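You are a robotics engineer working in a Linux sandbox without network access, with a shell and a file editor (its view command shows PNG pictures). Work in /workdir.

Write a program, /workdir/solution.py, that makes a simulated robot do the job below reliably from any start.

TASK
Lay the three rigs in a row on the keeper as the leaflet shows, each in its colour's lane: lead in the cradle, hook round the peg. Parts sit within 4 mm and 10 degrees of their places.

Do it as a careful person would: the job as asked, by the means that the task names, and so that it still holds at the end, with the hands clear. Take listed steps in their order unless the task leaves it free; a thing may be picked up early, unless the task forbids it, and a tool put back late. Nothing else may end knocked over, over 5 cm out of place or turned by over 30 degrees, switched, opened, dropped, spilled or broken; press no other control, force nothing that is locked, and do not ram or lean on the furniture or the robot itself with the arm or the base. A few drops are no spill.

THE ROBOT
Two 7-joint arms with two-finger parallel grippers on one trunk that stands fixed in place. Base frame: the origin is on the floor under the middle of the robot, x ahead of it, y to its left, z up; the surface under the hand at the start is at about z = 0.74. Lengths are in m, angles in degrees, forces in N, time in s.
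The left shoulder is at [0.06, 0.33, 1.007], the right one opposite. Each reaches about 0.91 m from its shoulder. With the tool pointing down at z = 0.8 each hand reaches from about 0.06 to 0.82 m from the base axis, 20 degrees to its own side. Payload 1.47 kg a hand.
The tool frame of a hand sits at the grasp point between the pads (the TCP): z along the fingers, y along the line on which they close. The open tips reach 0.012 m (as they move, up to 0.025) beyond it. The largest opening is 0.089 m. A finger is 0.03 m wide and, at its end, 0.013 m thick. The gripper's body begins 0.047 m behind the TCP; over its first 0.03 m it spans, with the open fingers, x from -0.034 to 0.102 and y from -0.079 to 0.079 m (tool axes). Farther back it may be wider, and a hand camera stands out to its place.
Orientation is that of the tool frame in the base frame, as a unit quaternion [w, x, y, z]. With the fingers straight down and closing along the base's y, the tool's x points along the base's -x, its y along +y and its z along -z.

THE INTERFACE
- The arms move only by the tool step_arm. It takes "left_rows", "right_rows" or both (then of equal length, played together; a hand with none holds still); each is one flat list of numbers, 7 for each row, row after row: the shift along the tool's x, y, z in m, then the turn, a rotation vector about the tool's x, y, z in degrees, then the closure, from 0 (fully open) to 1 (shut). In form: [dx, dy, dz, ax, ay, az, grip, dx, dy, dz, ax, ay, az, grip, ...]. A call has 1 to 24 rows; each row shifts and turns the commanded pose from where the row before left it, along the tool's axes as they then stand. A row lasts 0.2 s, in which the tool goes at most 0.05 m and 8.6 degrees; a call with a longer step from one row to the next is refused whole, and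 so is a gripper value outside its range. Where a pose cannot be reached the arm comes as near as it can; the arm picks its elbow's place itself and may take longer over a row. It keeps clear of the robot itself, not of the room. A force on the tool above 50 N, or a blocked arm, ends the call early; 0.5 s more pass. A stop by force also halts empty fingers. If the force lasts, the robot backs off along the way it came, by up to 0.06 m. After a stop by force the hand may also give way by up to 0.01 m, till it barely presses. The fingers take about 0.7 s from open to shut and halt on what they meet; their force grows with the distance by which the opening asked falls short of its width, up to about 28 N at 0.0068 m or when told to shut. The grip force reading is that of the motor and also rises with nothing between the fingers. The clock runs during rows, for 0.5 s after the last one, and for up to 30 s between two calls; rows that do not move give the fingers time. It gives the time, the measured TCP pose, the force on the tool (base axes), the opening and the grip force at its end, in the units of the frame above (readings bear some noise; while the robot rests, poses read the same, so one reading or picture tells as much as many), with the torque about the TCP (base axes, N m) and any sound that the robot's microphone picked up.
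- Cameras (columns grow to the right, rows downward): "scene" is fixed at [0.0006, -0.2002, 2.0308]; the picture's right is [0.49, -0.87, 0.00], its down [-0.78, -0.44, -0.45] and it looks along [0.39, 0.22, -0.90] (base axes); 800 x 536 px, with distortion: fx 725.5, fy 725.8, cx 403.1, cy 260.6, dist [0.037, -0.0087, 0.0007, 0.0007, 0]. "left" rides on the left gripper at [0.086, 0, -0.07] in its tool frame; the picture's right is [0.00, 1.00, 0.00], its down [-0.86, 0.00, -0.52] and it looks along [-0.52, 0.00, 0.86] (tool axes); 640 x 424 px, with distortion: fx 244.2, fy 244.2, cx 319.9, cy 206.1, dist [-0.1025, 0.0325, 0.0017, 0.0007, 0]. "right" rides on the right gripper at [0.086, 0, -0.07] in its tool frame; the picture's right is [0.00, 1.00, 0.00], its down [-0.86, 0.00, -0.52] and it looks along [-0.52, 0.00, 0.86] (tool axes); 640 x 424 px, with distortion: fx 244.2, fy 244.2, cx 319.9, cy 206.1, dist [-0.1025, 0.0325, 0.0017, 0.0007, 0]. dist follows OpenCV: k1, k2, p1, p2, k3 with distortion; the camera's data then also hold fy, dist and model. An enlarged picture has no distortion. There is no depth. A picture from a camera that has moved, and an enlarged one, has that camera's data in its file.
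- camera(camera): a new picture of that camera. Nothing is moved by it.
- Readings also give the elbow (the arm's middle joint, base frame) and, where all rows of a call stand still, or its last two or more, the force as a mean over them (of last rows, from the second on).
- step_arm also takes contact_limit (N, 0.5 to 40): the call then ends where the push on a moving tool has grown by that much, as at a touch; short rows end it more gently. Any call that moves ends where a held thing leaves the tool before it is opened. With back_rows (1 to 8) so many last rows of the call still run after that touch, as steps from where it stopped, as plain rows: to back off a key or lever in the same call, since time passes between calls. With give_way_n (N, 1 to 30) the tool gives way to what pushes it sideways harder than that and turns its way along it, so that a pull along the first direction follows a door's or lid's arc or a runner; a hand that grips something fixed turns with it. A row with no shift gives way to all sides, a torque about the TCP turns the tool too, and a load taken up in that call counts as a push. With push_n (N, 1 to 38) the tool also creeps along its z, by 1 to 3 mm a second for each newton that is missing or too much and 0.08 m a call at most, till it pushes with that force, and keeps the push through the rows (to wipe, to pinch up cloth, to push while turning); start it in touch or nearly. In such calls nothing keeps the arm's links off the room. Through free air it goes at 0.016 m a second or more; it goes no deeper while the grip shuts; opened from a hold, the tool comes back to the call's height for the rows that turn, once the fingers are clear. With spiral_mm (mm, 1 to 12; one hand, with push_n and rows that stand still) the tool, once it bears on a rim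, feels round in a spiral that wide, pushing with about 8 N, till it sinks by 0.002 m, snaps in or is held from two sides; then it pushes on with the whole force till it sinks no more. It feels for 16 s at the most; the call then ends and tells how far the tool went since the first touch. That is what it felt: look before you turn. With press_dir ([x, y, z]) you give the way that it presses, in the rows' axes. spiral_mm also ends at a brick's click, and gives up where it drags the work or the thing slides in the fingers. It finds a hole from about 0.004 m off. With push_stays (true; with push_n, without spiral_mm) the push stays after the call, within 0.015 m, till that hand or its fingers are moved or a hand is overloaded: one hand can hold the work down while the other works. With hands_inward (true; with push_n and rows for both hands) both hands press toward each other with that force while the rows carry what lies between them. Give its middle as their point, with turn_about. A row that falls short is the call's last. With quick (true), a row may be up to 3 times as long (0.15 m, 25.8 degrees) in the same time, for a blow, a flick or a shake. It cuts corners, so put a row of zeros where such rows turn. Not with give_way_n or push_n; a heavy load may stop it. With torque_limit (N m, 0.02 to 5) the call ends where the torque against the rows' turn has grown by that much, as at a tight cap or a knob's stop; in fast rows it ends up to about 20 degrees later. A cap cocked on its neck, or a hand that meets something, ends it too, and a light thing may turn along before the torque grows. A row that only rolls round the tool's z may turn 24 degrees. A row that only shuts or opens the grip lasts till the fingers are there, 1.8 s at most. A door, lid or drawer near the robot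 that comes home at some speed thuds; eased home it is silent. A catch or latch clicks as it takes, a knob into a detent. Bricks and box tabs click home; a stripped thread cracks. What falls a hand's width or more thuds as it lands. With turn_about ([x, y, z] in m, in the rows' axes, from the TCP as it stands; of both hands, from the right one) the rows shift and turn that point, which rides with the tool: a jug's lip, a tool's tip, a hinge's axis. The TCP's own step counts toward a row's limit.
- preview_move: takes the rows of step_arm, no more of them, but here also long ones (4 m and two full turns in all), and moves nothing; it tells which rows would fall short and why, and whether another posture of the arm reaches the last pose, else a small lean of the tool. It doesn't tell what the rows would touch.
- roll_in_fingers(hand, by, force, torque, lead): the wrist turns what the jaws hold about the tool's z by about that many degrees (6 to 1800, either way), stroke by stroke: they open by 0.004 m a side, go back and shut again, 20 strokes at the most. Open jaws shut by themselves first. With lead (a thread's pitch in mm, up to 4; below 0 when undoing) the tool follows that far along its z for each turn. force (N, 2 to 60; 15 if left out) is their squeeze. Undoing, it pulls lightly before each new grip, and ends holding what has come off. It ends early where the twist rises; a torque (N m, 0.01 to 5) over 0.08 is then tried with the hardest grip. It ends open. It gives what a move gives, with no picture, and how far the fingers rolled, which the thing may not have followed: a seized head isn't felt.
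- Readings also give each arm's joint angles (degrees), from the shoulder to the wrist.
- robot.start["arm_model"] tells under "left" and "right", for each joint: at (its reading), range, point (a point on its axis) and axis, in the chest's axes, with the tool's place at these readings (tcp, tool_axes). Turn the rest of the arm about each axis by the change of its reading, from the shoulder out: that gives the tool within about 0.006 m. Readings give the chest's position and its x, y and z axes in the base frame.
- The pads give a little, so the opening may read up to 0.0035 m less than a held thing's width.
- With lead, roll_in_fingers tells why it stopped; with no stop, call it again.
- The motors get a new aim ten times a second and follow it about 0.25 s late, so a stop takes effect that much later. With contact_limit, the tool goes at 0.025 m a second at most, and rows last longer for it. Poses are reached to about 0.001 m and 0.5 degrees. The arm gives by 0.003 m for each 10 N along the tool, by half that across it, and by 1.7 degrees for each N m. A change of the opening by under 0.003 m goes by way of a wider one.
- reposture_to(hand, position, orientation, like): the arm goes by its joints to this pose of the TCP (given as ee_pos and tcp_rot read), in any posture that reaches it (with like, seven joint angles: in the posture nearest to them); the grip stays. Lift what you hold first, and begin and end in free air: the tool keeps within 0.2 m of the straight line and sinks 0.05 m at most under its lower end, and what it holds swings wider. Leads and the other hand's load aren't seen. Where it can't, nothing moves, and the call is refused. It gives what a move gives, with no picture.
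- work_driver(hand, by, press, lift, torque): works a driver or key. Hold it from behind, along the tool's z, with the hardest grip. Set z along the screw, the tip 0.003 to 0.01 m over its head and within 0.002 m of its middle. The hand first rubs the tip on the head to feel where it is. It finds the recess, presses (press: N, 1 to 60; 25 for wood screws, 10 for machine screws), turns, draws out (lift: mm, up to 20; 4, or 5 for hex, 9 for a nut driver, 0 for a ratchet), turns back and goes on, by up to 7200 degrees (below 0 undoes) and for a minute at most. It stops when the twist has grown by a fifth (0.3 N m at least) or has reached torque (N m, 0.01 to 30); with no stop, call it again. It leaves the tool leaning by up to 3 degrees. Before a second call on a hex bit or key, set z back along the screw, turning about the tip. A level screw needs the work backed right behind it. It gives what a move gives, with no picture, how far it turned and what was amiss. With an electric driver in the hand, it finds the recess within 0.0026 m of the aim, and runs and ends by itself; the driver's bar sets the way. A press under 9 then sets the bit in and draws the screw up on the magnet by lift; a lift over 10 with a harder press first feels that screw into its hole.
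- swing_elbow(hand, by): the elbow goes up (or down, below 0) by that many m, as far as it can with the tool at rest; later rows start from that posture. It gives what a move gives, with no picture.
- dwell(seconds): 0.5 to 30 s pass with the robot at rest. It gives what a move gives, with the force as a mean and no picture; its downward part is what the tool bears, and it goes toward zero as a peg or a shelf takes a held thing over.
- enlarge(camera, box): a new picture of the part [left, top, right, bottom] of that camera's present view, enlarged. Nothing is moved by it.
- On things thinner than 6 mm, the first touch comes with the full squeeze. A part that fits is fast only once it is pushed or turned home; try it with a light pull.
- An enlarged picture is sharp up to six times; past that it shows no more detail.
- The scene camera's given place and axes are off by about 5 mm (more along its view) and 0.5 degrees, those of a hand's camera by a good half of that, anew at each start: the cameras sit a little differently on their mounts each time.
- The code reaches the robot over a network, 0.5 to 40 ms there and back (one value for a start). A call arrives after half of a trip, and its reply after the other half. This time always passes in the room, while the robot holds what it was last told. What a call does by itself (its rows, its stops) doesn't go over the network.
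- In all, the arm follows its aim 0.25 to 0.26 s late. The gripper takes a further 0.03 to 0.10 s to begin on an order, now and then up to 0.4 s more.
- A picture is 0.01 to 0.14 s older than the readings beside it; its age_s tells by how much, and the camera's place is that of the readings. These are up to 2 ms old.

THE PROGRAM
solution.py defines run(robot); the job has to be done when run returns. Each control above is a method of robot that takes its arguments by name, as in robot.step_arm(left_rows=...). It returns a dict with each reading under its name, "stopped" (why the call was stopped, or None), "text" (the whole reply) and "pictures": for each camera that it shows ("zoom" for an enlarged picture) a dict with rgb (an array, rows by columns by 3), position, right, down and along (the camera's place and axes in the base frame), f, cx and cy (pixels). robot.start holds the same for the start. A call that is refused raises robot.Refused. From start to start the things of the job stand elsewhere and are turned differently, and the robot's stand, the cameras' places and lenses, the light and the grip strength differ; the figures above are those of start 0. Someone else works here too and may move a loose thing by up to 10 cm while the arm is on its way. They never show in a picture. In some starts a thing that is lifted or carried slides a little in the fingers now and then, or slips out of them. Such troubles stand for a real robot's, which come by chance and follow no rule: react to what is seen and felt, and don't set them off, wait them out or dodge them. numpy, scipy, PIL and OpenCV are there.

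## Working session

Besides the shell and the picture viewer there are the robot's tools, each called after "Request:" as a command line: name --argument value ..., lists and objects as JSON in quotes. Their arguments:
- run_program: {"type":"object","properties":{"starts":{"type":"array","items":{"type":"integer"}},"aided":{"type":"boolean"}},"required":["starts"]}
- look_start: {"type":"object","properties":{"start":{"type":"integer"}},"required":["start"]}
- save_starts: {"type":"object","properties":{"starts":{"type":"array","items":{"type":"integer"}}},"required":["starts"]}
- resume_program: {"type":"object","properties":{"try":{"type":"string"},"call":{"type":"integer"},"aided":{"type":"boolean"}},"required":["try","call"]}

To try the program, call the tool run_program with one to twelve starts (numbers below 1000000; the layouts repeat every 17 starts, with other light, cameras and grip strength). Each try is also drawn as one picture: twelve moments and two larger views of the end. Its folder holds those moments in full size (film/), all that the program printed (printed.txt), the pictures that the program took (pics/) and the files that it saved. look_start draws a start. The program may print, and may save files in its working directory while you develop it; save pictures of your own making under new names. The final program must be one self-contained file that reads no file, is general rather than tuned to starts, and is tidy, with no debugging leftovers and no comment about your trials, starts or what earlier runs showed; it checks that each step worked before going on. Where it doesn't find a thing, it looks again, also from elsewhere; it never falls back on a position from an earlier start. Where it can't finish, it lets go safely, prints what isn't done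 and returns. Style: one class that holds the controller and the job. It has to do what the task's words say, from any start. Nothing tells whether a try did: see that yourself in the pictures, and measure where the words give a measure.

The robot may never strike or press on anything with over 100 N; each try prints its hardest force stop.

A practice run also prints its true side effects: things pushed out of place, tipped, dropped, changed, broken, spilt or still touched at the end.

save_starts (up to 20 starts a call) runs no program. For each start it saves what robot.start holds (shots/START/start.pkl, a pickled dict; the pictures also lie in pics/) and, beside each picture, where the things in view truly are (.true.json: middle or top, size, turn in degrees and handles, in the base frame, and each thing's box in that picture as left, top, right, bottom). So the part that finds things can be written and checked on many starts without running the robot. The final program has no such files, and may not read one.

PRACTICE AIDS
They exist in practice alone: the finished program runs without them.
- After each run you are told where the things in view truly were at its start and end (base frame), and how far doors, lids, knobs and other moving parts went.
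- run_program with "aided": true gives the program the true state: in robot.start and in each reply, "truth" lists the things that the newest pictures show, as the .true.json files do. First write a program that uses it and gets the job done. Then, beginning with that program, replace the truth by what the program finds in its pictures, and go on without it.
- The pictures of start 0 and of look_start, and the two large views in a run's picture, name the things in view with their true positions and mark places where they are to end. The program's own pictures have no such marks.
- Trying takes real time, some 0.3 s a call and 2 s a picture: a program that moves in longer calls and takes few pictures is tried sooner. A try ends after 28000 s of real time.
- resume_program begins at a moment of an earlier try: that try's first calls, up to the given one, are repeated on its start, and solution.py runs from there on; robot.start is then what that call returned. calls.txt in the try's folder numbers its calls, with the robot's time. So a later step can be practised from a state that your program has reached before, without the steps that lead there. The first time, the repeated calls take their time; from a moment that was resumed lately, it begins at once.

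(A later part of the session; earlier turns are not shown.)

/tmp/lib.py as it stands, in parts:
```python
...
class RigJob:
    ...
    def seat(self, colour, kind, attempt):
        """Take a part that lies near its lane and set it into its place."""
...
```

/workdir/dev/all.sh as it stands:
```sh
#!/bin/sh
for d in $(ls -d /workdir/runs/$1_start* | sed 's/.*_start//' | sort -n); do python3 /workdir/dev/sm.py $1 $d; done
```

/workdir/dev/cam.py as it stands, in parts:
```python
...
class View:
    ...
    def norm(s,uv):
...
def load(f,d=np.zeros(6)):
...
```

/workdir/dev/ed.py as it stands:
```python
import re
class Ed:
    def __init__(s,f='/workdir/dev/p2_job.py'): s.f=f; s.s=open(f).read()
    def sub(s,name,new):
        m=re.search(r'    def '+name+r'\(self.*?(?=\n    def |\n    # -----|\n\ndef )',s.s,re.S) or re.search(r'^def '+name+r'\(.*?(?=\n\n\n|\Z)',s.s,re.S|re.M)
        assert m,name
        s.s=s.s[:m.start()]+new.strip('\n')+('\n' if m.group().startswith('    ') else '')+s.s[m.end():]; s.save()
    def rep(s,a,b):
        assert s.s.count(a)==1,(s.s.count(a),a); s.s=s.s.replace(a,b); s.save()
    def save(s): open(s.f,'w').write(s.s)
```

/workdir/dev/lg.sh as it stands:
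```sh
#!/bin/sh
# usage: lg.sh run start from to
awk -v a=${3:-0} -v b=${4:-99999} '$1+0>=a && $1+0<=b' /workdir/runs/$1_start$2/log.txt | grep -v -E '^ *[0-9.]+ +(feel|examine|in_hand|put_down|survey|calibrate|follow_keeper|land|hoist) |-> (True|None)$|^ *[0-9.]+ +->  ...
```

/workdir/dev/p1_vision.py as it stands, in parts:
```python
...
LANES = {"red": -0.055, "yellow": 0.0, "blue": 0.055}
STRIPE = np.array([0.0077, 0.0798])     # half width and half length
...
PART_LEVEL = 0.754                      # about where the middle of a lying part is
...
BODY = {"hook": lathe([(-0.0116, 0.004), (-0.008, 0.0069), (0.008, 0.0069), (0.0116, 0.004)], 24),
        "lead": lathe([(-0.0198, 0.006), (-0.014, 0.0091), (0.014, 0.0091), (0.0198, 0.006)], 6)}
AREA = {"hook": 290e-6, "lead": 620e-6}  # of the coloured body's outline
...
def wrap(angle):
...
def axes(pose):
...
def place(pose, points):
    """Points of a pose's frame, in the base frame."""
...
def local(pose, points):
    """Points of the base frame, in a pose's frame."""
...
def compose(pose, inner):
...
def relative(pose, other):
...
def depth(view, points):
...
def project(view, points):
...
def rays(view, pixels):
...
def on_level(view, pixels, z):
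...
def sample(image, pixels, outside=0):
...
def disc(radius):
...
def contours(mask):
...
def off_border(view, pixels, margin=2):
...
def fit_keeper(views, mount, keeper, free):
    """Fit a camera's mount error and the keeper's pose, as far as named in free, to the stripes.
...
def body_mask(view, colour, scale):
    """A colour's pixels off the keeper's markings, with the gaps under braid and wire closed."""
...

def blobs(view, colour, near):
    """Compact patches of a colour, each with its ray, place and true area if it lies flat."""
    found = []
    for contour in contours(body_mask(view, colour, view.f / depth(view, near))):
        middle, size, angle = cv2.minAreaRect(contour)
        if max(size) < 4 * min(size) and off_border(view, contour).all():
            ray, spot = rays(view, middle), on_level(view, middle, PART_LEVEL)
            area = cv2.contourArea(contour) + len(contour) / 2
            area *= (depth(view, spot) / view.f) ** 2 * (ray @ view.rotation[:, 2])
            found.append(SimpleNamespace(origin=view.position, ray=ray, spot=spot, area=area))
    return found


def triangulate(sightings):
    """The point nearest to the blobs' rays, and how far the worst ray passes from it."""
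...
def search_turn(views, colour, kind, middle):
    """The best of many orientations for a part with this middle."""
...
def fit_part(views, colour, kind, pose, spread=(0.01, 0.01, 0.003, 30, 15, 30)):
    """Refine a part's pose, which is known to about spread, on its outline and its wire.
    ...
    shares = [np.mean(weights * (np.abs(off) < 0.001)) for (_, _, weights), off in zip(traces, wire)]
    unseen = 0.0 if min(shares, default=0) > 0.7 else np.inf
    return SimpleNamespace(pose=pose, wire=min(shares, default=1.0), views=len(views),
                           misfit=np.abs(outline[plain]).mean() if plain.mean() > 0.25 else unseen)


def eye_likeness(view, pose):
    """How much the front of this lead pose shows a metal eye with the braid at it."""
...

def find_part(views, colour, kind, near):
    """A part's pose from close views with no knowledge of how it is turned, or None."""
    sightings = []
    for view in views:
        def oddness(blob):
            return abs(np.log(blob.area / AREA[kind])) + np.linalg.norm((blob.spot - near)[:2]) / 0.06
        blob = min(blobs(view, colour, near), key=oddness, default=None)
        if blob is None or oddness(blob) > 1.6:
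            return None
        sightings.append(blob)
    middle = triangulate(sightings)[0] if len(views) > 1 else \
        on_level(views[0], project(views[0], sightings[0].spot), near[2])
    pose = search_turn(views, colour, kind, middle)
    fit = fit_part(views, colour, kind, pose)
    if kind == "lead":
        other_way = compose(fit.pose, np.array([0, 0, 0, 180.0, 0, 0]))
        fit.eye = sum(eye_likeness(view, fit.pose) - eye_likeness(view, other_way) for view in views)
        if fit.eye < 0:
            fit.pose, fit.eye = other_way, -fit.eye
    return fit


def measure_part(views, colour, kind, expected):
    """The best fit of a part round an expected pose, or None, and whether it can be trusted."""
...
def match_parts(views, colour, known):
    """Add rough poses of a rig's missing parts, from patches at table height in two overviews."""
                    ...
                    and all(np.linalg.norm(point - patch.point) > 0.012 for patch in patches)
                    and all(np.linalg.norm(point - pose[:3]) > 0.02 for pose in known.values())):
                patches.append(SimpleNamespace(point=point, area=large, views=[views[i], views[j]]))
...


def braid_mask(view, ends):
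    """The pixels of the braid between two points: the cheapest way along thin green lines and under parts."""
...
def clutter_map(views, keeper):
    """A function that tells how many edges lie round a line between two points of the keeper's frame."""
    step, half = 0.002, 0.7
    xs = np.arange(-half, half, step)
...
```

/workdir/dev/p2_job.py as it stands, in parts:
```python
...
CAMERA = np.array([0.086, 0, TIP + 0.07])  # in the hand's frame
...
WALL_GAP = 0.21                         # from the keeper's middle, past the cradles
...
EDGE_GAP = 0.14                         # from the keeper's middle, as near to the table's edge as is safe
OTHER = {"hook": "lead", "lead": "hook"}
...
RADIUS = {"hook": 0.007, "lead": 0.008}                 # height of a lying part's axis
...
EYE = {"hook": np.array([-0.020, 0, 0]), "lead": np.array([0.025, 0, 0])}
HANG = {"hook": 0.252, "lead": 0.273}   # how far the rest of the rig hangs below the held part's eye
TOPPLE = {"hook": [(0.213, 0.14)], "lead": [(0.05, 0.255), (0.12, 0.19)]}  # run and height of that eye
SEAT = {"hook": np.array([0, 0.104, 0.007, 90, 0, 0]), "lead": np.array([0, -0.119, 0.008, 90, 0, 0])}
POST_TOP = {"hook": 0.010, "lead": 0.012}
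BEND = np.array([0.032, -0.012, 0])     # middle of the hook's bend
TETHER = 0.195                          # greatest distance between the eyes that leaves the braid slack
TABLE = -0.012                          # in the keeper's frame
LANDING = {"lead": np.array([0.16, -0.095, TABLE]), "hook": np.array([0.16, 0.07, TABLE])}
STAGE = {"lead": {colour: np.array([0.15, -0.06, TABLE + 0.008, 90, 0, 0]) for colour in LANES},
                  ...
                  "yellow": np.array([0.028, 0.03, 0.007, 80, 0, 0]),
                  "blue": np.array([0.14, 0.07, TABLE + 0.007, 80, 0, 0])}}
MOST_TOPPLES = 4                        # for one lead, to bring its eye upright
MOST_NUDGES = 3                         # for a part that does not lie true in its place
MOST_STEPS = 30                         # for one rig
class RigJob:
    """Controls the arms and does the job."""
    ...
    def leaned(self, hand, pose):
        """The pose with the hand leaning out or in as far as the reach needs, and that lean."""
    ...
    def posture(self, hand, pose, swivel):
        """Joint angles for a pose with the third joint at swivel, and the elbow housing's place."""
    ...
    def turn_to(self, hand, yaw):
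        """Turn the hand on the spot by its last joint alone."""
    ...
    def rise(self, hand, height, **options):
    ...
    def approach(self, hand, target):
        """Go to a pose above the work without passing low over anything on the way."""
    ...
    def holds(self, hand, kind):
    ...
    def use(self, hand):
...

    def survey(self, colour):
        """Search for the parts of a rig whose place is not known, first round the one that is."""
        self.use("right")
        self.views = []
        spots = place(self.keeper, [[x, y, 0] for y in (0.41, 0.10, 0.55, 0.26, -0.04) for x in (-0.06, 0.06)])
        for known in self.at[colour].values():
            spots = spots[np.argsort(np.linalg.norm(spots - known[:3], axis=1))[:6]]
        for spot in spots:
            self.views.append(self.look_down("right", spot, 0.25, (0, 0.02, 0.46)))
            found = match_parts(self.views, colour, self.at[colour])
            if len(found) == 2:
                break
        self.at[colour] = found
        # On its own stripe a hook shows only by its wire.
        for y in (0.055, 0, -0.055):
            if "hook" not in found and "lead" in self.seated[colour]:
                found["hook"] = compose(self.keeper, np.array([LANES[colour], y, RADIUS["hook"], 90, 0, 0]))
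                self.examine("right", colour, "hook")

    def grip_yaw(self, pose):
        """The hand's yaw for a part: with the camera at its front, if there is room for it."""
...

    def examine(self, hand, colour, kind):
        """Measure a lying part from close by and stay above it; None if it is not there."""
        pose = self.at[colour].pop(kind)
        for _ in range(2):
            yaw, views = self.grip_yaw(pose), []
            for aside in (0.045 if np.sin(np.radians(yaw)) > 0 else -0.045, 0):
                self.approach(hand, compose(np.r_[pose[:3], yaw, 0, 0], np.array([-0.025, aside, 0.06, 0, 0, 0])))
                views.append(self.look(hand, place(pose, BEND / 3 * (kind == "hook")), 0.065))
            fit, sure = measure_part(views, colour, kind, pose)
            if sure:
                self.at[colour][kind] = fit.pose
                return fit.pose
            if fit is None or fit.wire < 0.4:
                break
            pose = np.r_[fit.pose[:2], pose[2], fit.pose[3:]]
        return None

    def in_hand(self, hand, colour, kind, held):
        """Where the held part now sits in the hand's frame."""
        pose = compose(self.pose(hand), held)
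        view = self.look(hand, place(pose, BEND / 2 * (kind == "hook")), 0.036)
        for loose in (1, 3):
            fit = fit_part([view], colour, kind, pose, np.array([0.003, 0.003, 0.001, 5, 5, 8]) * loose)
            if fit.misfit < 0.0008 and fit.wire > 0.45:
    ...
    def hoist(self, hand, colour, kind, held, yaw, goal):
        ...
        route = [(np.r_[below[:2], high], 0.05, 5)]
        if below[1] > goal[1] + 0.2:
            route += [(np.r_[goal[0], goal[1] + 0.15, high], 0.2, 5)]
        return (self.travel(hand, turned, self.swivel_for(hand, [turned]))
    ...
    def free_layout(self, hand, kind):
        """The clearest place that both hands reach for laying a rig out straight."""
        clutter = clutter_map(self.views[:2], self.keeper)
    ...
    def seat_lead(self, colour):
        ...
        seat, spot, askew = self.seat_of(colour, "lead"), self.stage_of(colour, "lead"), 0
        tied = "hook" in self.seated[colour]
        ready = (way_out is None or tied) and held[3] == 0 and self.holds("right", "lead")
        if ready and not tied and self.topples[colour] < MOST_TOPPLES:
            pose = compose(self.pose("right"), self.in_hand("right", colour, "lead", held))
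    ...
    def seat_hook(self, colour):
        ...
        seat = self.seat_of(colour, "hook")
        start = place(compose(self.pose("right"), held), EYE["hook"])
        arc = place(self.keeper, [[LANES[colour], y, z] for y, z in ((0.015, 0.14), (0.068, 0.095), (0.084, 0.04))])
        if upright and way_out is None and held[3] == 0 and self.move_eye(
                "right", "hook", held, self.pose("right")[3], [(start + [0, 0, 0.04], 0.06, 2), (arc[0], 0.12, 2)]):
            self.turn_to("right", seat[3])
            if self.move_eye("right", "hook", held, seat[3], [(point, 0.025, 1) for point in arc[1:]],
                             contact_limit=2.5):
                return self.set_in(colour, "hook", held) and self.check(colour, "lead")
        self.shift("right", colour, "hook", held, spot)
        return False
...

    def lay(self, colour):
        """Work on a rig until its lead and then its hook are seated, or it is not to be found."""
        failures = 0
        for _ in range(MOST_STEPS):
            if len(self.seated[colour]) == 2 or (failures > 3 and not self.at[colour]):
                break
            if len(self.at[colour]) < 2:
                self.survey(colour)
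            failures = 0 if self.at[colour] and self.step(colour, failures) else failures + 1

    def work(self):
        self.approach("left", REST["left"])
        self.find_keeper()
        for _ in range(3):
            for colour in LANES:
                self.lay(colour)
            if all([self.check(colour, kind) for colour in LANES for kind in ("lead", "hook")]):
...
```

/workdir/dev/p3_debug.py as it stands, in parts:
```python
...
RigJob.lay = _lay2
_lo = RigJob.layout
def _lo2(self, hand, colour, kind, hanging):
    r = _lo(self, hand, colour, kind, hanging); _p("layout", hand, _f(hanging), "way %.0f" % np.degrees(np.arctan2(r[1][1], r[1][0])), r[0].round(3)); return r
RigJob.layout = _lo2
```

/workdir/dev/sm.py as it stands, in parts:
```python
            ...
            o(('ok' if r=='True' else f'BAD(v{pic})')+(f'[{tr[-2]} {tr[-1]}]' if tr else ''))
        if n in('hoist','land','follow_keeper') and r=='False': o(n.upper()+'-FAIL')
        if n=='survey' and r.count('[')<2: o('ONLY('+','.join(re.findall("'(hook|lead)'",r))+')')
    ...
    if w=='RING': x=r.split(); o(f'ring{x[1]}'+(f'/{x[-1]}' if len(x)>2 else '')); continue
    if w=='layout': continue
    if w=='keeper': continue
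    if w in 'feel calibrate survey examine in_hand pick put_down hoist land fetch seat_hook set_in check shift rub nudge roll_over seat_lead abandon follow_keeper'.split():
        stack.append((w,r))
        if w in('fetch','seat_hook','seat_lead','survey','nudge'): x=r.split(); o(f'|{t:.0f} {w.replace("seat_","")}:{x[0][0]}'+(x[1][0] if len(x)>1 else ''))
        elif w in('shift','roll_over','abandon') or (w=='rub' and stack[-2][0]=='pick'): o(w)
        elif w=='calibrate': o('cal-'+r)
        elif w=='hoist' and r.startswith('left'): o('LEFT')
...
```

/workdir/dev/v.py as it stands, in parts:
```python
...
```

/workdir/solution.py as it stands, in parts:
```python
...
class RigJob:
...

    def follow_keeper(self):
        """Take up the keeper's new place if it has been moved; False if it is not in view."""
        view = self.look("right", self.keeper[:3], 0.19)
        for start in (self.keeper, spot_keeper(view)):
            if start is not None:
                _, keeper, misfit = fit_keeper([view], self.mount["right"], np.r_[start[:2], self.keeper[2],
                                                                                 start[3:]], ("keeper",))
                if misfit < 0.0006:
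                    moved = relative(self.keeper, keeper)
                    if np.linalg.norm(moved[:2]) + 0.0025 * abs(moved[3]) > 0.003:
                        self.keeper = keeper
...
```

```bash
cd /workdir/dev; cat t9.py | head -30; cat > tc.py <<'E'
import sys; sys.argv=sys.argv[:1]
import pickle,numpy as np
src=open('p1_vision.py').read()+open('p2_job.py').read(); exec(src)
np.set_printoptions(precision=3,suppress=True,linewidth=170)
import glob
st=pickle.load(open(sorted(glob.glob('/workdir/shots/*/start.pkl'))[0],'rb'))
j=RigJob(SimpleNamespace(start=st))
def cr(p): 
    p=j.leaned('right',p)[0]
    return [round(j.posture('right',p,s)[1][1]-j.wall,3) for s in (-30,-15,0,15,30)]
for kx in (0.353,0.503,0.553):
  for ky in (-0.28,):
    j.keeper=np.array([kx,ky,0.752,0,0,0]); j.wall=ky-WALL_GAP
    print(kx,ky)
    for c in ('red','blue'):
        print(' seat',c,cr(j.seat_of(c,'lead')),' check',cr(compose(j.seat_of(c,'lead'),np.array([0.03,0.03,0.06,0,0,0]))))
    for y in (-0.04,0.04,0.10):
      for x in (-0.06,0.06):
        pose=np.array([0,0,0,90,-15,0.]); pose[:3]=place(j.keeper,[x,y,0])+[0,0.02,0.46]-place(pose,CAMERA)
        print(' survey',x,y,cr(pose))
    print(' hang',cr(np.r_[place(j.keeper,[0.16,-0.125+0.02,0.30]),90,0,0]))
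    print(' via',cr(np.r_[place(j.keeper,[0.01,-0.054,0.085]),90,0,0]))
    for o,yaw,pit in (((0, 0.03, 0.34), 90, -26), ((0, 0.11, 0.21), 90, -3), ((0.05, 0, 0.30), 0, -21),((0, -0.11, 0.21), -90, -3), ((0, -0.02, 0.27), -90, -26),((0, 0.11, 0.44),90,-15)):
        pose=np.array([0,0,0,yaw,pit,0.]); pose[:3]=j.keeper[:3]+o-place(pose,CAMERA); print(' cal',o,cr(pose))
E
python3 tc.py
```

```text
import sys,pickle,numpy as np
sys.path.insert(0,'/workdir')
src=open('/workdir/dev/p1_vision.py').read()+open('/workdir/dev/p2_job.py').read(); exec(src)
np.set_printoptions(precision=3,suppress=True,linewidth=170)
def job(s):
    st=pickle.load(open(f'/workdir/shots/{s}/start.pkl','rb')); return RigJob(SimpleNamespace(start=st))
if __name__=='__main__':
    j=job(7); print(np.array(j.model['right']['point'])+j.chest, np.array(j.model['right']['axis']), j.model['right']['at'])
    for p in ([.34,-.26,.87],[.30,-.395,.77],[.30,-.395,1.05],[.30,-.18,.77],[.45,-.395,.77],[.45,-.395,.88],[.44,-.375,1.05],[.49,-.37,.78],[.51,-.39,1.05],[.56,-.395,.77],[.66,-.38,.77],[.66,-.39,1.05]):
        o=[]
        for s in (-60,-45,-30,-15,0,15,30,45,60):
            q,h=j.posture('right',np.r_[p,90,0,0],s); o.append(f'{h[1]*1000:5.0f}')
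        print(p,' '.join(o),'J2',j.posture('right',np.r_[p,90,0,0],0)[0][1].round())
0.353 -0.28
 seat red [np.float64(0.034), np.float64(0.057), np.float64(0.079), np.float64(0.103), np.float64(0.13)]  check [np.float64(-0.003), np.float64(0.045), np.float64(0.092), np.float64(0.141), np.float64(0.199)]
 seat blue [np.float64(0.052), np.float64(0.052), np.float64(0.052), np.float64(0.052), np.float64(0.052)]  check [np.float64(0.017), np.float64(0.042), np.float64(0.065), np.float64(0.089), np.float64(0.116)]
 survey -0.06 -0.04 [np.float64(-0.071), np.float64(0.042), np.float64(0.132), np.float64(0.223), np.float64(0.345)]
 survey 0.06 -0.04 [np.float64(0.005), np.float64(0.045), np.float64(0.078), np.float64(0.113), np.float64(0.156)]
 survey -0.06 0.04 [np.float64(-0.122), np.float64(-0.021), np.float64(0.076), np.float64(0.187), np.float64(0.399)]
 survey 0.06 0.04 [np.float64(-0.017), np.float64(0.026), np.float64(0.064), np.float64(0.103), np.float64(0.155)]
 survey -0.06 0.1 [np.float64(-0.12), np.float64(-0.051), np.float64(0.032), np.float64(0.135), np.float64(0.394)]
 survey 0.06 0.1 [np.float64(-0.021), np.float64(0.018), np.float64(0.053), np.float64(0.09), np.float64(0.139)]
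 hang [np.float64(0.045), np.float64(0.051), np.float64(0.057), np.float64(0.063), np.float64(0.07)]
 via [np.float64(-0.004), np.float64(0.03), np.float64(0.061), np.float64(0.093), np.float64(0.131)]
 cal (0, 0.03, 0.34) [np.float64(-0.021), np.float64(0.036), np.float64(0.089), np.float64(0.144), np.float64(0.211)]
 cal (0, 0.11, 0.21) [np.float64(-0.03), np.float64(0.007), np.float64(0.042), np.float64(0.079), np.float64(0.123)]
 cal (0.05, 0, 0.3) [np.float64(-0.108), np.float64(-0.046), np.float64(0.016), np.float64(0.085), np.float64(0.171)]
 cal (0, -0.11, 0.21) [np.float64(-0.028), np.float64(0.012), np.float64(0.05), np.float64(0.09), np.float64(0.137)]
 cal (0, -0.02, 0.27) [np.float64(0.004), np.float64(0.027), np.float64(0.049), np.float64(0.072), np.float64(0.1)]
 cal (0, 0.11, 0.44) [np.float64(-0.073), np.float64(-0.012), np.float64(0.047), np.float64(0.113), np.float64(0.207)]
0.503 -0.28
 seat red [np.float64(0.066), np.float64(0.056), np.float64(0.047), np.float64(0.039), np.float64(0.029)]  check [np.float64(0.033), np.float64(0.047), np.float64(0.06), np.float64(0.073), np.float64(0.088)]
 seat blue [np.float64(0.099), np.float64(0.067), np.float64(0.039), np.float64(0.012), np.float64(-0.016)]  check [np.float64(0.08), np.float64(0.065), np.float64(0.052), np.float64(0.039), np.float64(0.025)]
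 survey -0.06 -0.04 [np.float64(0.019), np.float64(0.047), np.float64(0.07), np.float64(0.093), np.float64(0.122)]
 survey 0.06 -0.04 [np.float64(0.062), np.float64(0.052), np.float64(0.044), np.float64(0.035), np.float64(0.026)]
 survey -0.06 0.04 [np.float64(0.004), np.float64(0.035), np.float64(0.062), np.float64(0.09), np.float64(0.125)]
 survey 0.06 0.04 [np.float64(0.071), np.float64(0.064), np.float64(0.057), np.float64(0.051), np.float64(0.044)]
 survey -0.06 0.1 [np.float64(0.003), np.float64(0.031), np.float64(0.056), np.float64(0.083), np.float64(0.116)]
 survey 0.06 0.1 [np.float64(0.081), np.float64(0.074), np.float64(0.067), np.float64(0.061), np.float64(0.054)]
 hang [np.float64(0.083), np.float64(0.062), np.float64(0.043), np.float64(0.027), np.float64(0.012)]
 via [np.float64(0.074), np.float64(0.066), np.float64(0.059), np.float64(0.053), np.float64(0.045)]
 cal (0, 0.03, 0.34) [np.float64(0.045), np.float64(0.051), np.float64(0.056), np.float64(0.062), np.float64(0.067)]
 cal (0, 0.11, 0.21) [np.float64(0.076), np.float64(0.073), np.float64(0.071), np.float64(0.068), np.float64(0.066)]
 cal (0.05, 0, 0.3) [np.float64(0.006), np.float64(0.032), np.float64(0.056), np.float64(0.08), np.float64(0.109)]
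 cal (0, -0.11, 0.21) [np.float64(0.068), np.float64(0.066), np.float64(0.064), np.float64(0.063), np.float64(0.061)]
 cal (0, -0.02, 0.27) [np.float64(0.11), np.float64(0.102), np.float64(0.096), np.float64(0.09), np.float64(0.083)]
 cal (0, 0.11, 0.44) [np.float64(0.044), np.float64(0.053), np.float64(0.062), np.float64(0.07), np.float64(0.08)]
0.553 -0.28
 seat red [np.float64(0.083), np.float64(0.061), np.float64(0.043), np.float64(0.025), np.float64(0.005)]  check [np.float64(0.055), np.float64(0.055), np.float64(0.056), np.float64(0.056), np.float64(0.056)]
 seat blue [np.float64(0.108), np.float64(0.07), np.float64(0.037), np.float64(0.006), np.float64(-0.026)]  check [np.float64(0.097), np.float64(0.071), np.float64(0.05), np.float64(0.029), np.float64(0.006)]
 survey -0.06 -0.04 [np.float64(0.04), np.float64(0.05), np.float64(0.058), np.float64(0.065), np.float64(0.075)]
 survey 0.06 -0.04 [np.float64(0.069), np.float64(0.051), np.float64(0.035), np.float64(0.02), np.float64(0.005)]
 survey -0.06 0.04 [np.float64(0.036), np.float64(0.049), np.float64(0.06), np.float64(0.071), np.float64(0.084)]
 survey 0.06 0.04 [np.float64(0.086), np.float64(0.07), np.float64(0.055), np.float64(0.042), np.float64(0.028)]
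 survey -0.06 0.1 [np.float64(0.04), np.float64(0.052), np.float64(0.062), np.float64(0.072), np.float64(0.084)]
 survey 0.06 0.1 [np.float64(0.101), np.float64(0.085), np.float64(0.071), np.float64(0.057), np.float64(0.044)]
 hang [np.float64(0.08), np.float64(0.06), np.float64(0.042), np.float64(0.028), np.float64(0.017)]
 via [np.float64(0.096), np.float64(0.076), np.float64(0.059), np.float64(0.043), np.float64(0.024)]
 cal (0, 0.03, 0.34) [np.float64(0.065), np.float64(0.057), np.float64(0.051), np.float64(0.044), np.float64(0.037)]
 cal (0, 0.11, 0.21) [np.float64(0.103), np.float64(0.088), np.float64(0.075), np.float64(0.063), np.float64(0.049)]
 cal (0.05, 0, 0.3) [np.float64(0.039), np.float64(0.051), np.float64(0.062), np.float64(0.073), np.float64(0.086)]
 cal (0, -0.11, 0.21) [np.float64(0.093), np.float64(0.079), np.float64(0.067), np.float64(0.055), np.float64(0.041)]
 cal (0, -0.02, 0.27) [np.float64(0.137), np.float64(0.121), np.float64(0.106), np.float64(0.092), np.float64(0.077)]
 cal (0, 0.11, 0.44) [np.float64(0.073), np.float64(0.069), np.float64(0.065), np.float64(0.061), np.float64(0.057)]
```

```bash
cd /workdir; grep -H -E "cr 0\.(06[3-9]|0[7-9]|1)" runs/01[3-9]*/log.txt | sed -E 's/ +/ /g; s/runs.//; s/.log.txt//; s/off .* J3/J3/' | cut -c1-150 | awk '{k=$1; c[k]++; if(c[k]<=5) print}' | head -40; echo; grep -H "blocked" runs/01[0-8]*/log.txt | sed -E 's/ +/ /g; s/runs.//; s/.log.txt//; s/off .* w /w /' | cut -c1-170 | head -20
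```

```text
013_start7: 79.3 travel right None [0.4694 -0.3467 0.9370 90.6 0.0 0.0] J3 -25.1 cr 0.077
013_start7: 93.8 follow right None [0.4474 -0.3993 0.8092 90.0 2.0 -2.7] J3 -28.0 cr 0.064
013_start7: 97.5 follow right None [0.4766 -0.3695 0.8838 90.5 0.2 -0.2] J3 -25.0 cr 0.066
014_start7: 100.7 travel right None [0.4470 -0.3991 0.7822 90.3 -0.3 -0.2] J3 22.3 cr 0.065
014_start7: 122.8 follow right None [0.4471 -0.3990 0.7828 89.9 -0.1 -0.2] J3 23.7 cr 0.065
014_start7: 154.5 follow right None [0.4472 -0.3991 0.7820 90.0 0.1 0.1] J3 22.8 cr 0.066
014_start7: 185.3 follow right None [0.4475 -0.3983 0.7829 90.2 0.0 0.0] J3 22.6 cr 0.065
014_start7: 217.1 follow right None [0.4468 -0.3988 0.7825 89.8 -0.1 0.1] J3 23.0 cr 0.065
015_start7: 178.0 follow right None [0.4773 -0.3691 0.8834 89.7 -0.0 -0.2] J3 -25.1 cr 0.066
017_start4: 222.8 travel right None [0.4896 -0.3782 0.7835 94.9 -0.3 -1.4] J3 21.5 cr 0.078
017_start4: 338.5 follow right None [0.3454 -0.2636 0.8762 89.8 0.4 0.4] J3 -8.0 cr 0.095
017_start4: 355.9 follow right None [0.4988 -0.4011 0.8063 149.5 -0.0 0.4] J3 2.8 cr 0.068
017_start4: 443.5 travel right None [0.4628 -0.3998 0.8838 99.7 -0.1 0.1] J3 -13.5 cr 0.063
017_start4: 447.2 follow right None [0.4617 -0.3993 0.8839 99.7 0.0 0.0] J3 -13.2 cr 0.063
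017_start7: 127.0 follow right None [0.4763 -0.3690 0.8842 89.8 -0.2 -0.1] J3 -26.5 cr 0.067
017_start7: 159.3 follow right the force on the tool [0.4438 -0.4026 0.7620 88.8 0.8 3.0] J3 -0.8 cr 0.064
017_start7: 160.0 follow right None [0.4439 -0.4029 0.7616 88.9 0.9 3.2] J3 -0.8 cr 0.064
017_start7: 161.8 follow right None [0.4439 -0.4029 0.7615 88.8 0.8 2.9] J3 -0.9 cr 0.064
017_start7: 162.5 follow right None [0.4438 -0.4028 0.7615 88.7 0.8 2.9] J3 -0.9 cr 0.064
019_start0: 130.6 follow right None [0.4194 -0.3690 0.8208 89.8 0.1 -0.2] J3 -11.3 cr 0.063
019_start0: 179.4 follow right None [0.4186 -0.3700 0.8193 89.8 0.1 -0.2] J3 -13.2 cr 0.065
019_start0: 181.8 follow right None [0.4203 -0.3705 0.8835 89.8 0.1 -0.2] J3 -12.4 cr 0.068
019_start0: 406.8 follow right None [0.4757 -0.3699 0.8845 90.0 0.0 -0.2] J3 -15.9 cr 0.064
019_start3: 462.5 follow right None [0.5082 -0.3987 0.7685 89.4 0.2 -0.4] J3 -1.9 cr 0.064
019_start3: 464.6 follow right None [0.5089 -0.3994 0.7672 89.4 0.1 -0.6] J3 -1.9 cr 0.064
019_start3: 599.5 follow right None [0.4264 -0.3696 0.8840 89.5 0.2 -0.0] J3 -14.3 cr 0.066

011_start4: 18.2 travel right the arm was blocked (f [0.3550 -0.2816 0.9313 -4.5 -20.2 1.0] w 0.0885 J3 3.0
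011_start4: 20.8 travel right the arm was blocked; t [0.3482 -0.2716 0.9206 -26.7 -13.7 1.5] w 0.0885 J3 2.6
011_start4: 24.4 travel right the arm was blocked; t [0.3534 -0.2643 0.9290 -23.2 -13.7 1.7] w 0.0885 J3 5.2
011_start4: 264.7 follow right the arm was blocked; t [0.3138 -0.1639 1.0489 119.9 0.1 0.4] w 0.0136 J3 4.3
011_start4: 266.7 follow right the arm was blocked (f [0.3127 -0.1725 1.0427 120.4 0.3 0.8] w 0.0136 J3 6.6
011_start4: 269.7 follow right the arm was blocked (f [0.3113 -0.2078 1.0136 119.6 0.7 1.2] w 0.0136 J3 6.6
011_start4: 325.0 follow right the arm was blocked (f [0.3247 -0.3371 0.7859 27.4 -0.2 -0.3] w 0.0187 J3 -15.1
011_start4: 328.3 follow right the arm was blocked (f [0.3073 -0.3646 0.7790 58.1 1.0 0.1] w 0.0187 J3 -18.3
011_start4: 331.4 follow right the arm was blocked (f [0.2995 -0.3863 0.7775 84.1 1.1 0.3] w 0.0187 J3 -26.1
011_start4: 332.5 follow right the arm was blocked (f [0.3004 -0.3872 0.7769 85.4 1.2 0.0] w 0.0187 J3 -26.5
011_start4: 335.9 follow right the arm was blocked; t [0.2986 -0.3854 0.7796 86.4 1.6 0.5] w 0.0245 J3 -19.5
011_start4: 338.3 follow right the arm was blocked; t [0.3160 -0.3929 0.8193 88.4 0.9 0.4] w 0.0887 J3 -20.4
011_start6: 107.9 follow right the arm was blocked (f [0.3123 -0.1071 1.0472 121.0 -0.2 0.4] w 0.0137 J3 3.2
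011_start6: 110.2 follow right the arm was blocked (f [0.3095 -0.1305 1.0367 121.0 -0.0 1.3] w 0.0137 J3 6.3
011_start6: 112.7 follow right the arm was blocked (f [0.3093 -0.1592 1.0221 120.8 0.0 1.7] w 0.0137 J3 7.0
012_start14: 380.9 follow right the arm was blocked; t [0.4553 -0.4752 0.8707 90.2 0.0 0.0] w 0.0886 J3 -24.8 el -0.3485
012_start16: 194.1 follow right the arm was blocked (f [0.3224 -0.2699 1.0956 89.2 -14.9 0.2] w 0.0888 J3 -16.0 el -0.4128
012_start16: 223.1 follow right the arm was blocked (f [0.2875 -0.2800 0.8050 29.0 0.3 -0.4] w 0.0889 J3 -21.4 el -0.4187
012_start16: 229.5 follow right the arm was blocked (f [0.2695 -0.2806 0.7751 28.6 1.3 -1.1] w 0.0 J3 -23.0 el -0.4138
012_start16: 232.2 follow right the arm was blocked (f [0.2668 -0.2834 0.7999 28.9 2.0 -1.8] w 0.0 J3 -17.2 el -0.4182
```

```bash
cd /workdir; W=170 dev/lg.sh 019 0 613 660 | head -20; python3 dev/v.py 019_0 81 82 83 84 85 86
```

```text
615 fol None [.5458 -.1913 1.0952 89.4 0.2 -0.1] off [-0. 2.2 -2.4] F [-0.3, 0.6, -0.2] w .0887 J3 -8.9 cr .022
623 -> {'hook': '[.5472 -.1938 .7590 89.1 2.6 -11.7]', 'lead': '[.5607 -.1742 .7526 63.0 51.6 17.3]'}
623 seat_lead blue
630 fol None [.5480 -.1967 .8099 63.1 -0.1 -0.1] off [-1.4 -0.2 -2.7] F [-0.7, 0.3, 0.1] w .0887 J3 -11.3 cr .000
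631 fit [83, 84] blue lead [.5582 -.1808 .7530 85.7 -49.0 -2.1] m0.94 w1.00 TRUE [ .556 -.337 0.76 ] 91 t180
636 fit [85, 86] blue lead [.5592 -.1799 .7540 97.4 -51.0 8.1] m0.89 w1.00 TRUE [ .556 -.337 0.76 ] 91 t180
636 -> False
647 -> {'hook': '[.5472 -.1938 .7590 89.1 2.6 -11.7]', 'lead': '[.5593 -.1764 .7556 52.5 60.4 -2.0]'}
647 seat_lead blue
654 fit [90, 91] blue lead [.5579 -.1798 .7548 80.4 -51.4 2.4] m0.98 w1.00 TRUE [ .556 -.337 0.76 ] 91 t180
659 fit [92, 93] blue lead [.5589 -.1792 .7556 96.4 -51.9 5.5] m0.96 w1.00 TRUE [ .556 -.337 0.76 ] 91 t180
659 -> False
```

View /tmp/m.png

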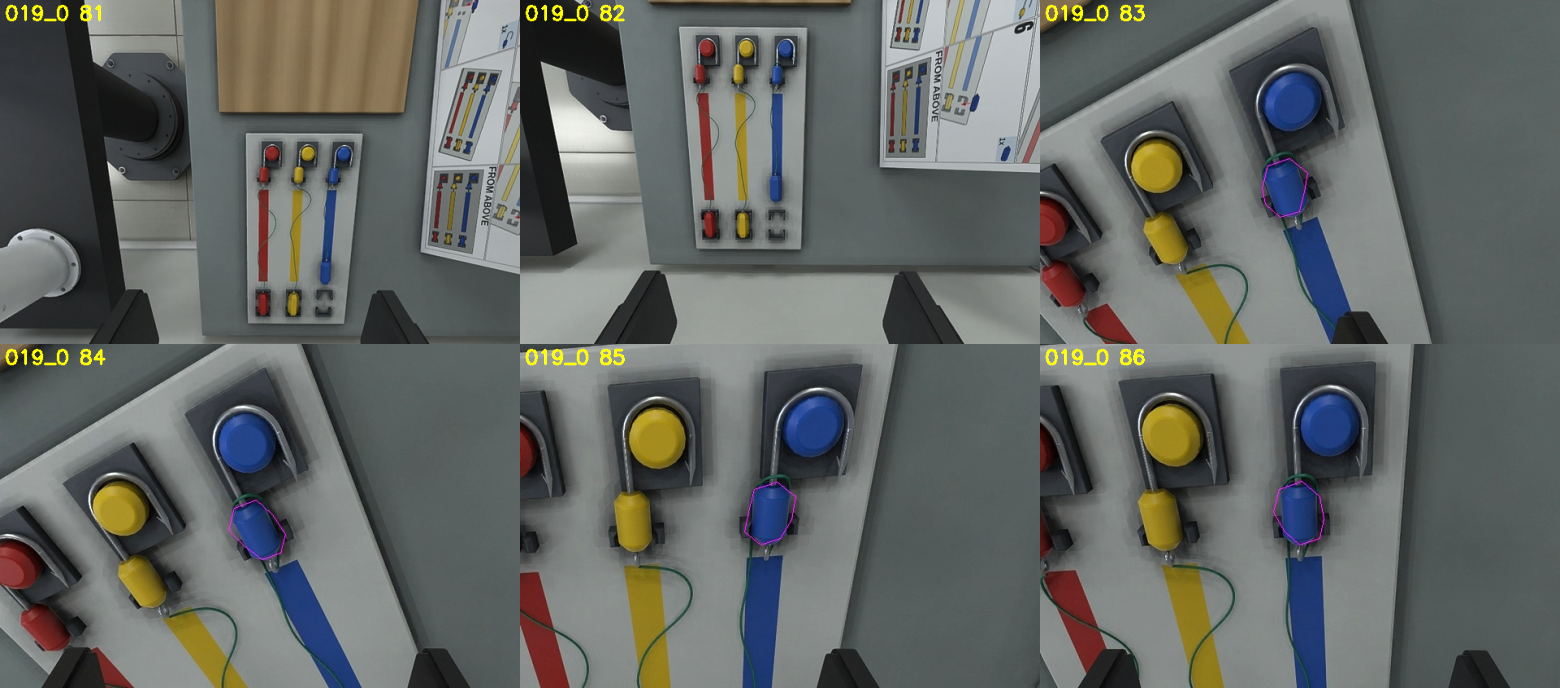

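```bash
cd /workdir/dev; cp p1_vision.py p1_c6.py; cp p2_job.py p2_c6.py; cat > e2.py <<'E'
from ed import Ed
e=Ed('/workdir/dev/p1_vision.py')
e.sub('blobs','''
def blobs(view, colour, near):
    """Compact patches of a colour: ray, place and true area if flat, and whether a marking cuts them."""
    found, markings = [], cv2.dilate(view.ignored[colour], disc(2))
    for contour in contours(body_mask(view, colour, view.f / depth(view, near))):
        middle, size, _ = cv2.minAreaRect(contour)
        cut = markings[contour[:, 1], contour[:, 0]].mean() > 0.15
        if max(size) < (10 if cut else 4) * min(size) and off_border(view, contour).all():
            ray, spot = rays(view, middle), on_level(view, middle, PART_LEVEL)
            area = cv2.contourArea(contour) + len(contour) / 2
            area *= (depth(view, spot) / view.f) ** 2 * (ray @ view.rotation[:, 2])
            found.append(SimpleNamespace(origin=view.position, ray=ray, spot=spot, area=area, cut=cut))
    return found
''')
e.sub('find_part','''
def find_part(views, colour, kind, near):
    """A part's pose from close views with no knowledge of how it is turned, or None."""
    def oddness(blob):
        size = np.log(blob.area / AREA[kind])
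        return max(size, -size / (3 if blob.cut else 1)) + np.linalg.norm((blob.spot - near)[:2]) / 0.06

    sightings = [min(blobs(view, colour, near), key=oddness, default=None) for view in views]
    if any(blob is None or oddness(blob) > 1.6 for blob in sightings):
        return None
    if len(views) > 1 and not any(blob.cut for blob in sightings):
        middle = triangulate(sightings)[0]
    else:
        middle = np.mean([on_level(view, project(view, blob.spot), near[2])
                          for view, blob in zip(views, sightings)], axis=0)
    fit = fit_part(views, colour, kind, search_turn(views, colour, kind, middle))
    if kind == "lead":
        other_way = compose(fit.pose, np.array([0, 0, 0, 180.0, 0, 0]))
        fit.eye = sum(eye_likeness(view, fit.pose) - eye_likeness(view, other_way) for view in views)
        if fit.eye < 0:
            fit.pose, fit.eye = other_way, -fit.eye
    return fit
''')
e.rep('''    unseen = 0.0 if min(shares, default=0) > 0.7 else np.inf
''','''    coloured = all(sample(view.masks[colour].astype(np.float32), project(view, place(pose, BODY[kind] / 2))).mean()
                   > 0.6 for view in views)
    unseen = 0.0 if coloured and min(shares, default=0) > 0.7 else np.inf
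''')
e.rep("np.linalg.norm(point - pose[:3]) > 0.02 for pose","np.linalg.norm(point - pose[:3]) > 0.03 for pose")
e.rep("step, half = 0.002, 0.7","step, half = 0.002, 0.8")

e=Ed()
e.rep('TOPPLE = {"hook": [(0.213, 0.14)]','TOPPLE = {"hook": [(0.220, 0.14)]')
e.rep('''SEAT = {"hook"''','''TRAIL = {"hook": np.array([-0.085, 0, 0.085]), "lead": np.array([0, 0, 0.08])}  # where it is laid down from
SEAT = {"hook"''')
e.rep('"hook": np.array([0.16, 0.07, TABLE])}','"hook": np.array([0.16, 0.11, TABLE])}')
e.rep('np.array([0.14, 0.07, TABLE + 0.007, 80, 0, 0])','np.array([0.14, 0.07, TABLE + 0.007, 55, 0, 0])')
e.rep("HANG = {","HANG = {")
e.sub('follow_keeper','''
    def follow_keeper(self):
        """Take up the keeper's new place if it has been moved; False if it is not in view."""
        view = self.look("right", self.keeper[:3], 0.19)
        _, keeper, misfit = fit_keeper([view], self.mount["right"], self.keeper, ("keeper",))
        moved = relative(self.keeper, keeper)
        if misfit < 0.0006 and np.linalg.norm(moved[:2]) + 0.0025 * abs(moved[3]) > 0.003:
            self.keeper = keeper
        return misfit < 0.0006
''')
e.sub('survey','''
    def survey(self, colour):
        """Search for the parts of a rig whose place is not known, first round the one that is."""
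        self.use("right")
        self.views = []
        spots = place(self.keeper, [[x, y, 0] for y in (0.41, 0.14, 0.55, 0.28, 0.02) for x in (-0.06, 0.06)])
        for known in self.at[colour].values():
            spots = spots[np.argsort(np.linalg.norm(spots - known[:3], axis=1))[:6]]
        for spot in spots:
            self.views.append(self.look_down("right", spot, 0.25, (0, 0.02, 0.46)))
            found = match_parts(self.views, colour, self.at[colour])
            if len(found) == 2:
                break
        self.at[colour] = found
        # On its own stripe a part shows only from close by.
        for kind, y in product(BODY, (-0.055, 0, 0.055)):
            if kind not in found and OTHER[kind] in self.seated[colour]:
                found[kind] = compose(self.keeper, np.array([LANES[colour], y, RADIUS[kind], 90, 0, 0]))
                self.examine("right", colour, kind)
''')
e.sub('examine','''
    def examine(self, hand, colour, kind):
        """Measure a lying part from close by and stay above it; None if it is not there."""
        pose = self.at[colour].pop(kind)
        for _ in range(2):
            yaw, views = self.grip_yaw(pose), []
            stance, asides = np.r_[pose[:3], yaw, 0, 0], (0.045 if np.sin(np.radians(yaw)) > 0 else -0.045, 0)
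            off_stripe = np.abs(local(self.keeper, pose[:3])[:2] - [LANES[colour], 0]) - STRIPE
            if kind == "lead" and off_stripe.max() < 0.006:
                # Seen at a slant, it stands out from its stripe.
                stance[3], asides = self.keeper[3] + 90, (0.09, -0.09)
            for aside in asides:
                self.approach(hand, compose(stance, np.array([-0.025, aside, 0.06, 0, 0, 0])))
                views.append(self.look(hand, place(pose, BEND / 3 * (kind == "hook")), 0.065))
            fit, sure = measure_part(views, colour, kind, pose)
            if sure:
                self.at[colour][kind] = fit.pose
                return fit.pose
            if fit is None or fit.wire < 0.4:
                break
            pose = np.r_[fit.pose[:2], pose[2], fit.pose[3:]]
        return None
''')
e.rep('''        if below[1] > goal[1] + 0.2:
            route += [(np.r_[goal[0], goal[1] + 0.15, high], 0.2, 5)]''','''        if below[1] > goal[1] + 0.35:
            route += [(np.r_[goal[0], goal[1] + 0.3, high], 0.2, 5)]''')
e.sub('layout','''
    def keeper_layout(self, colour, kind, hanging):
        """The landing, the way of falling and the held part's pose for laying a rig out by the keeper.

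        A lead keeps its spin as it hangs, so it lies with its eye upright if it falls along the plane
        in which that eye stood when it was lifted.
        """
        heading = -90
        if kind == "hook":
            heading = np.clip(105 + wrap(2 * (hanging[3] + hanging[5] - self.keeper[3] - 105)) / 2, 70, 150)
        way = axes(np.array([0, 0, 0, self.keeper[3] + heading, 0, 0]))[:, 0]
        return place(self.keeper, LANDING[OTHER[kind]]) - 0.03 * way, way, self.stage_of(colour, kind)
''')
e.rep('"""The clearest place that both hands reach for laying a rig out straight."""','"""The landing, the way of falling and the held part\'s pose at the clearest place within reach."""')
e.sub('fetch','''
    def fetch(self, colour, kind, aside=False):
        """Bring a rig by one part to the keeper, or aside, where the left hand leaves it for the right."""
        hand = self.hand_for(self.at[colour][kind])
        self.use(hand)
        pose = self.examine(hand, colour, kind)
        held, way_out = (None, None) if pose is None else self.pick(hand, colour, kind, pose, 0.004)
        if held is None:
            return False
        if way_out is not None:
            # Held by its top only, it is moved away from what kept a finger up.
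            self.seated[colour] = set()
            spot = pose[:3] + 0.024 * way_out
            if spot[0] < self.keeper[0] - EDGE_GAP:
                spot = pose[:3] + [0.06, 0, 0.009]
            self.shift(hand, colour, kind, held, np.r_[spot, pose[3], 0, 0])
            return False
        aside, hanging = aside or hand == "left", self.at[colour].get(OTHER[kind], pose)
        landing, way, spot = self.free_layout(hand, kind) if aside else self.keeper_layout(colour, kind, hanging)
        carried = self.hoist(hand, colour, kind, held, spot[3] - held[3] if aside else self.keeper[3] + 90, landing)
        if carried and not aside:
            self.follow_keeper()
            landing, way, spot = self.keeper_layout(colour, kind, hanging)
        if carried and self.land(hand, colour, kind, held, landing, way):
            # Laid down while it moves ahead, a hook trails its braid and does not catch it.
            self.turn_to(hand, spot[3] - held[3])
            if self.move_eye(hand, kind, held, spot[3] - held[3], [(place(spot, EYE[kind] + TRAIL[kind]), 0.08, 2)]):
                self.put_down(hand, colour, kind, held, spot)
                return kind in self.at[colour]
        self.abandon(hand, kind)
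        return False
''')
e.rep('''        tied = "hook" in self.seated[colour]
        ready = (way_out is None or tied) and held[3] == 0 and self.holds("right", "lead")
        if ready and not tied and self.topples[colour] < MOST_TOPPLES:''','''        ready = way_out is None and held[3] == 0 and self.holds("right", "lead")
        if ready and self.topples[colour] < MOST_TOPPLES:''')
e.rep('''        if upright and way_out is None and held[3] == 0 and self.move_eye(
                "right", "hook", held, self.pose("right")[3], [(start + [0, 0, 0.04], 0.06, 2), (arc[0], 0.12, 2)]):
            self.turn_to("right", seat[3])
            if self.move_eye("right", "hook", held, seat[3], [(point, 0.025, 1) for point in arc[1:]],
                             contact_limit=2.5):
                return self.set_in(colour, "hook", held) and self.check(colour, "lead")
''','''        if upright and way_out is None and held[3] == 0 and self.rise("right", 0.04, speed=0.06):
            self.turn_to("right", seat[3])
            if (self.move_eye("right", "hook", held, seat[3], [(arc[0], 0.12, 2)])
                    and self.move_eye("right", "hook", held, seat[3], [(point, 0.025, 1) for point in arc[1:]],
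                                      contact_limit=2.5)):
                return self.set_in(colour, "hook", held) and self.check(colour, "lead")
''')
e.rep('''        start = place(compose(self.pose("right"), held), EYE["hook"])
        arc =''','''        arc =''')
e.sub('step','''
    def loose(self, colour):
        """The parts of a rig that have been found and are not seated."""
        return [kind for kind in ("hook", "lead") if kind in self.at[colour] and kind not in self.seated[colour]]

    def handle(self, colour, failures):
        """The part to lift a rig by: the hook, or in turns the lead when that keeps failing."""
        loose = self.loose(colour)
        return loose[failures // 2 % len(loose)]

    def step(self, colour, failures):
        """Take the next step that a rig needs; returns whether it brought the rig further."""
        at, kind = self.at[colour], "hook" if "lead" in self.seated[colour] else "lead"
        caught = kind in at and self.nearly_seated(colour, kind)
        if caught and self.nudges < MOST_NUDGES:
            return self.nudge(colour, kind)
        if kind == "hook" and failures < 8:
            return self.seat_hook(colour)
        cradle = place(self.seat_of(colour, "lead"), EYE["lead"])
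        if (len(self.loose(colour)) == 2 and not caught and failures < 4 and abs(wrap(at["lead"][5])) < 45
                and np.linalg.norm(place(at["hook"], EYE["hook"]) - cradle) < TETHER):
            return self.seat_lead(colour)
        return self.fetch(colour, self.handle(colour, failures))

    def uncover(self, colour):
        """Lay aside the rigs that lie on this one's braid."""
        self.at[colour] = {}
        self.survey(colour)
        if len(self.at[colour]) < 2:
            return
        ends = np.array([place(self.at[colour]["hook"], EYE["hook"]), self.at[colour]["lead"][:3]])
        for other in lying_on(self.look_down("right", ends.mean(0), 0.17, (0, 0, 0.40)), colour, ends):
            for failures in range(0 if self.seated[other] else 6):
                self.at[colour] = {}
                if len(self.at[other]) < 2:
                    self.survey(other)
                if not self.loose(other) or self.fetch(other, self.handle(other, failures), aside=True):
                    break
''')
e.sub('lay','''
    def lay(self, colour):
        """Work on a rig until its lead and then its hook are seated, or it is not to be found."""
        if not self.seated[colour]:
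            self.uncover(colour)
        failures = fruitless = 0
        for _ in range(MOST_STEPS):
            if len(self.seated[colour]) == 2 or fruitless == 3:
                break
            if len(self.at[colour]) < 2:
                self.survey(colour)
            if self.loose(colour):
                failures = 0 if self.step(colour, failures) else failures + 1
            else:
                fruitless += 1
''')
e=Ed('/workdir/dev/p3_debug.py')
e.rep('''_lo = RigJob.layout
def _lo2(self, hand, colour, kind, hanging):
    r = _lo(self, hand, colour, kind, hanging); _p("layout", hand, _f(hanging), "way %.0f" % np.degrees(np.arctan2(r[1][1], r[1][0])), r[0].round(3)); return r
RigJob.layout = _lo2''','''for _m in ("keeper_layout", "free_layout"):
    def _mk2(fn, name):
        def w(self, *a):
            r = fn(self, *a); _p("layout", name[:4], _f(a), "way %.0f" % np.degrees(np.arctan2(r[1][1], r[1][0])), r[0].round(3), _f(r[2])); return r
        return w
    setattr(RigJob, _m, _mk2(getattr(RigJob, _m), _m))
_ly = lying_on
def lying_on(view, colour, ends):
    r = _ly(view, colour, ends); _p("ON", view.n, colour, r)
    im = view.rgb[..., ::-1].copy(); im[braid_mask(view, ends)] = (255, 0, 255); cv2.imwrite(f"v{view.n:03d}.jpg", im); return r''')
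e=Ed('/workdir/dev/sm.py')
e.rep("    if w=='layout': continue\n","    if w=='layout':\n        if r.startswith('free'): o('aside')\n        continue\n    if w=='ON':\n        if '[]' not in r: o('ON:'+r.replace(' ',''))\n        continue\n")
E
python3 e2.py && ./mk.sh dev/p3_debug.py 2>&1 | tail -3; cat mk.sh; python3 -m pyflakes ../solution.py 2>&1 | head; grep -n "reposture\|step_arm" ../runs/019_start0/calls.txt | awk -F'[ :]+' '{print}' | sed -n '1,3p' | cut -c1-200
```

```text
#!/bin/sh
cd /workdir; cat dev/p1_vision.py dev/p2_job.py $* > solution.py; python3 -m py_compile solution.py
python3.13: No module named pyflakes
1:1 3.0 s reposture_to
2:2 4.9 s reposture_to
3:3 5.8 s step_arm
```

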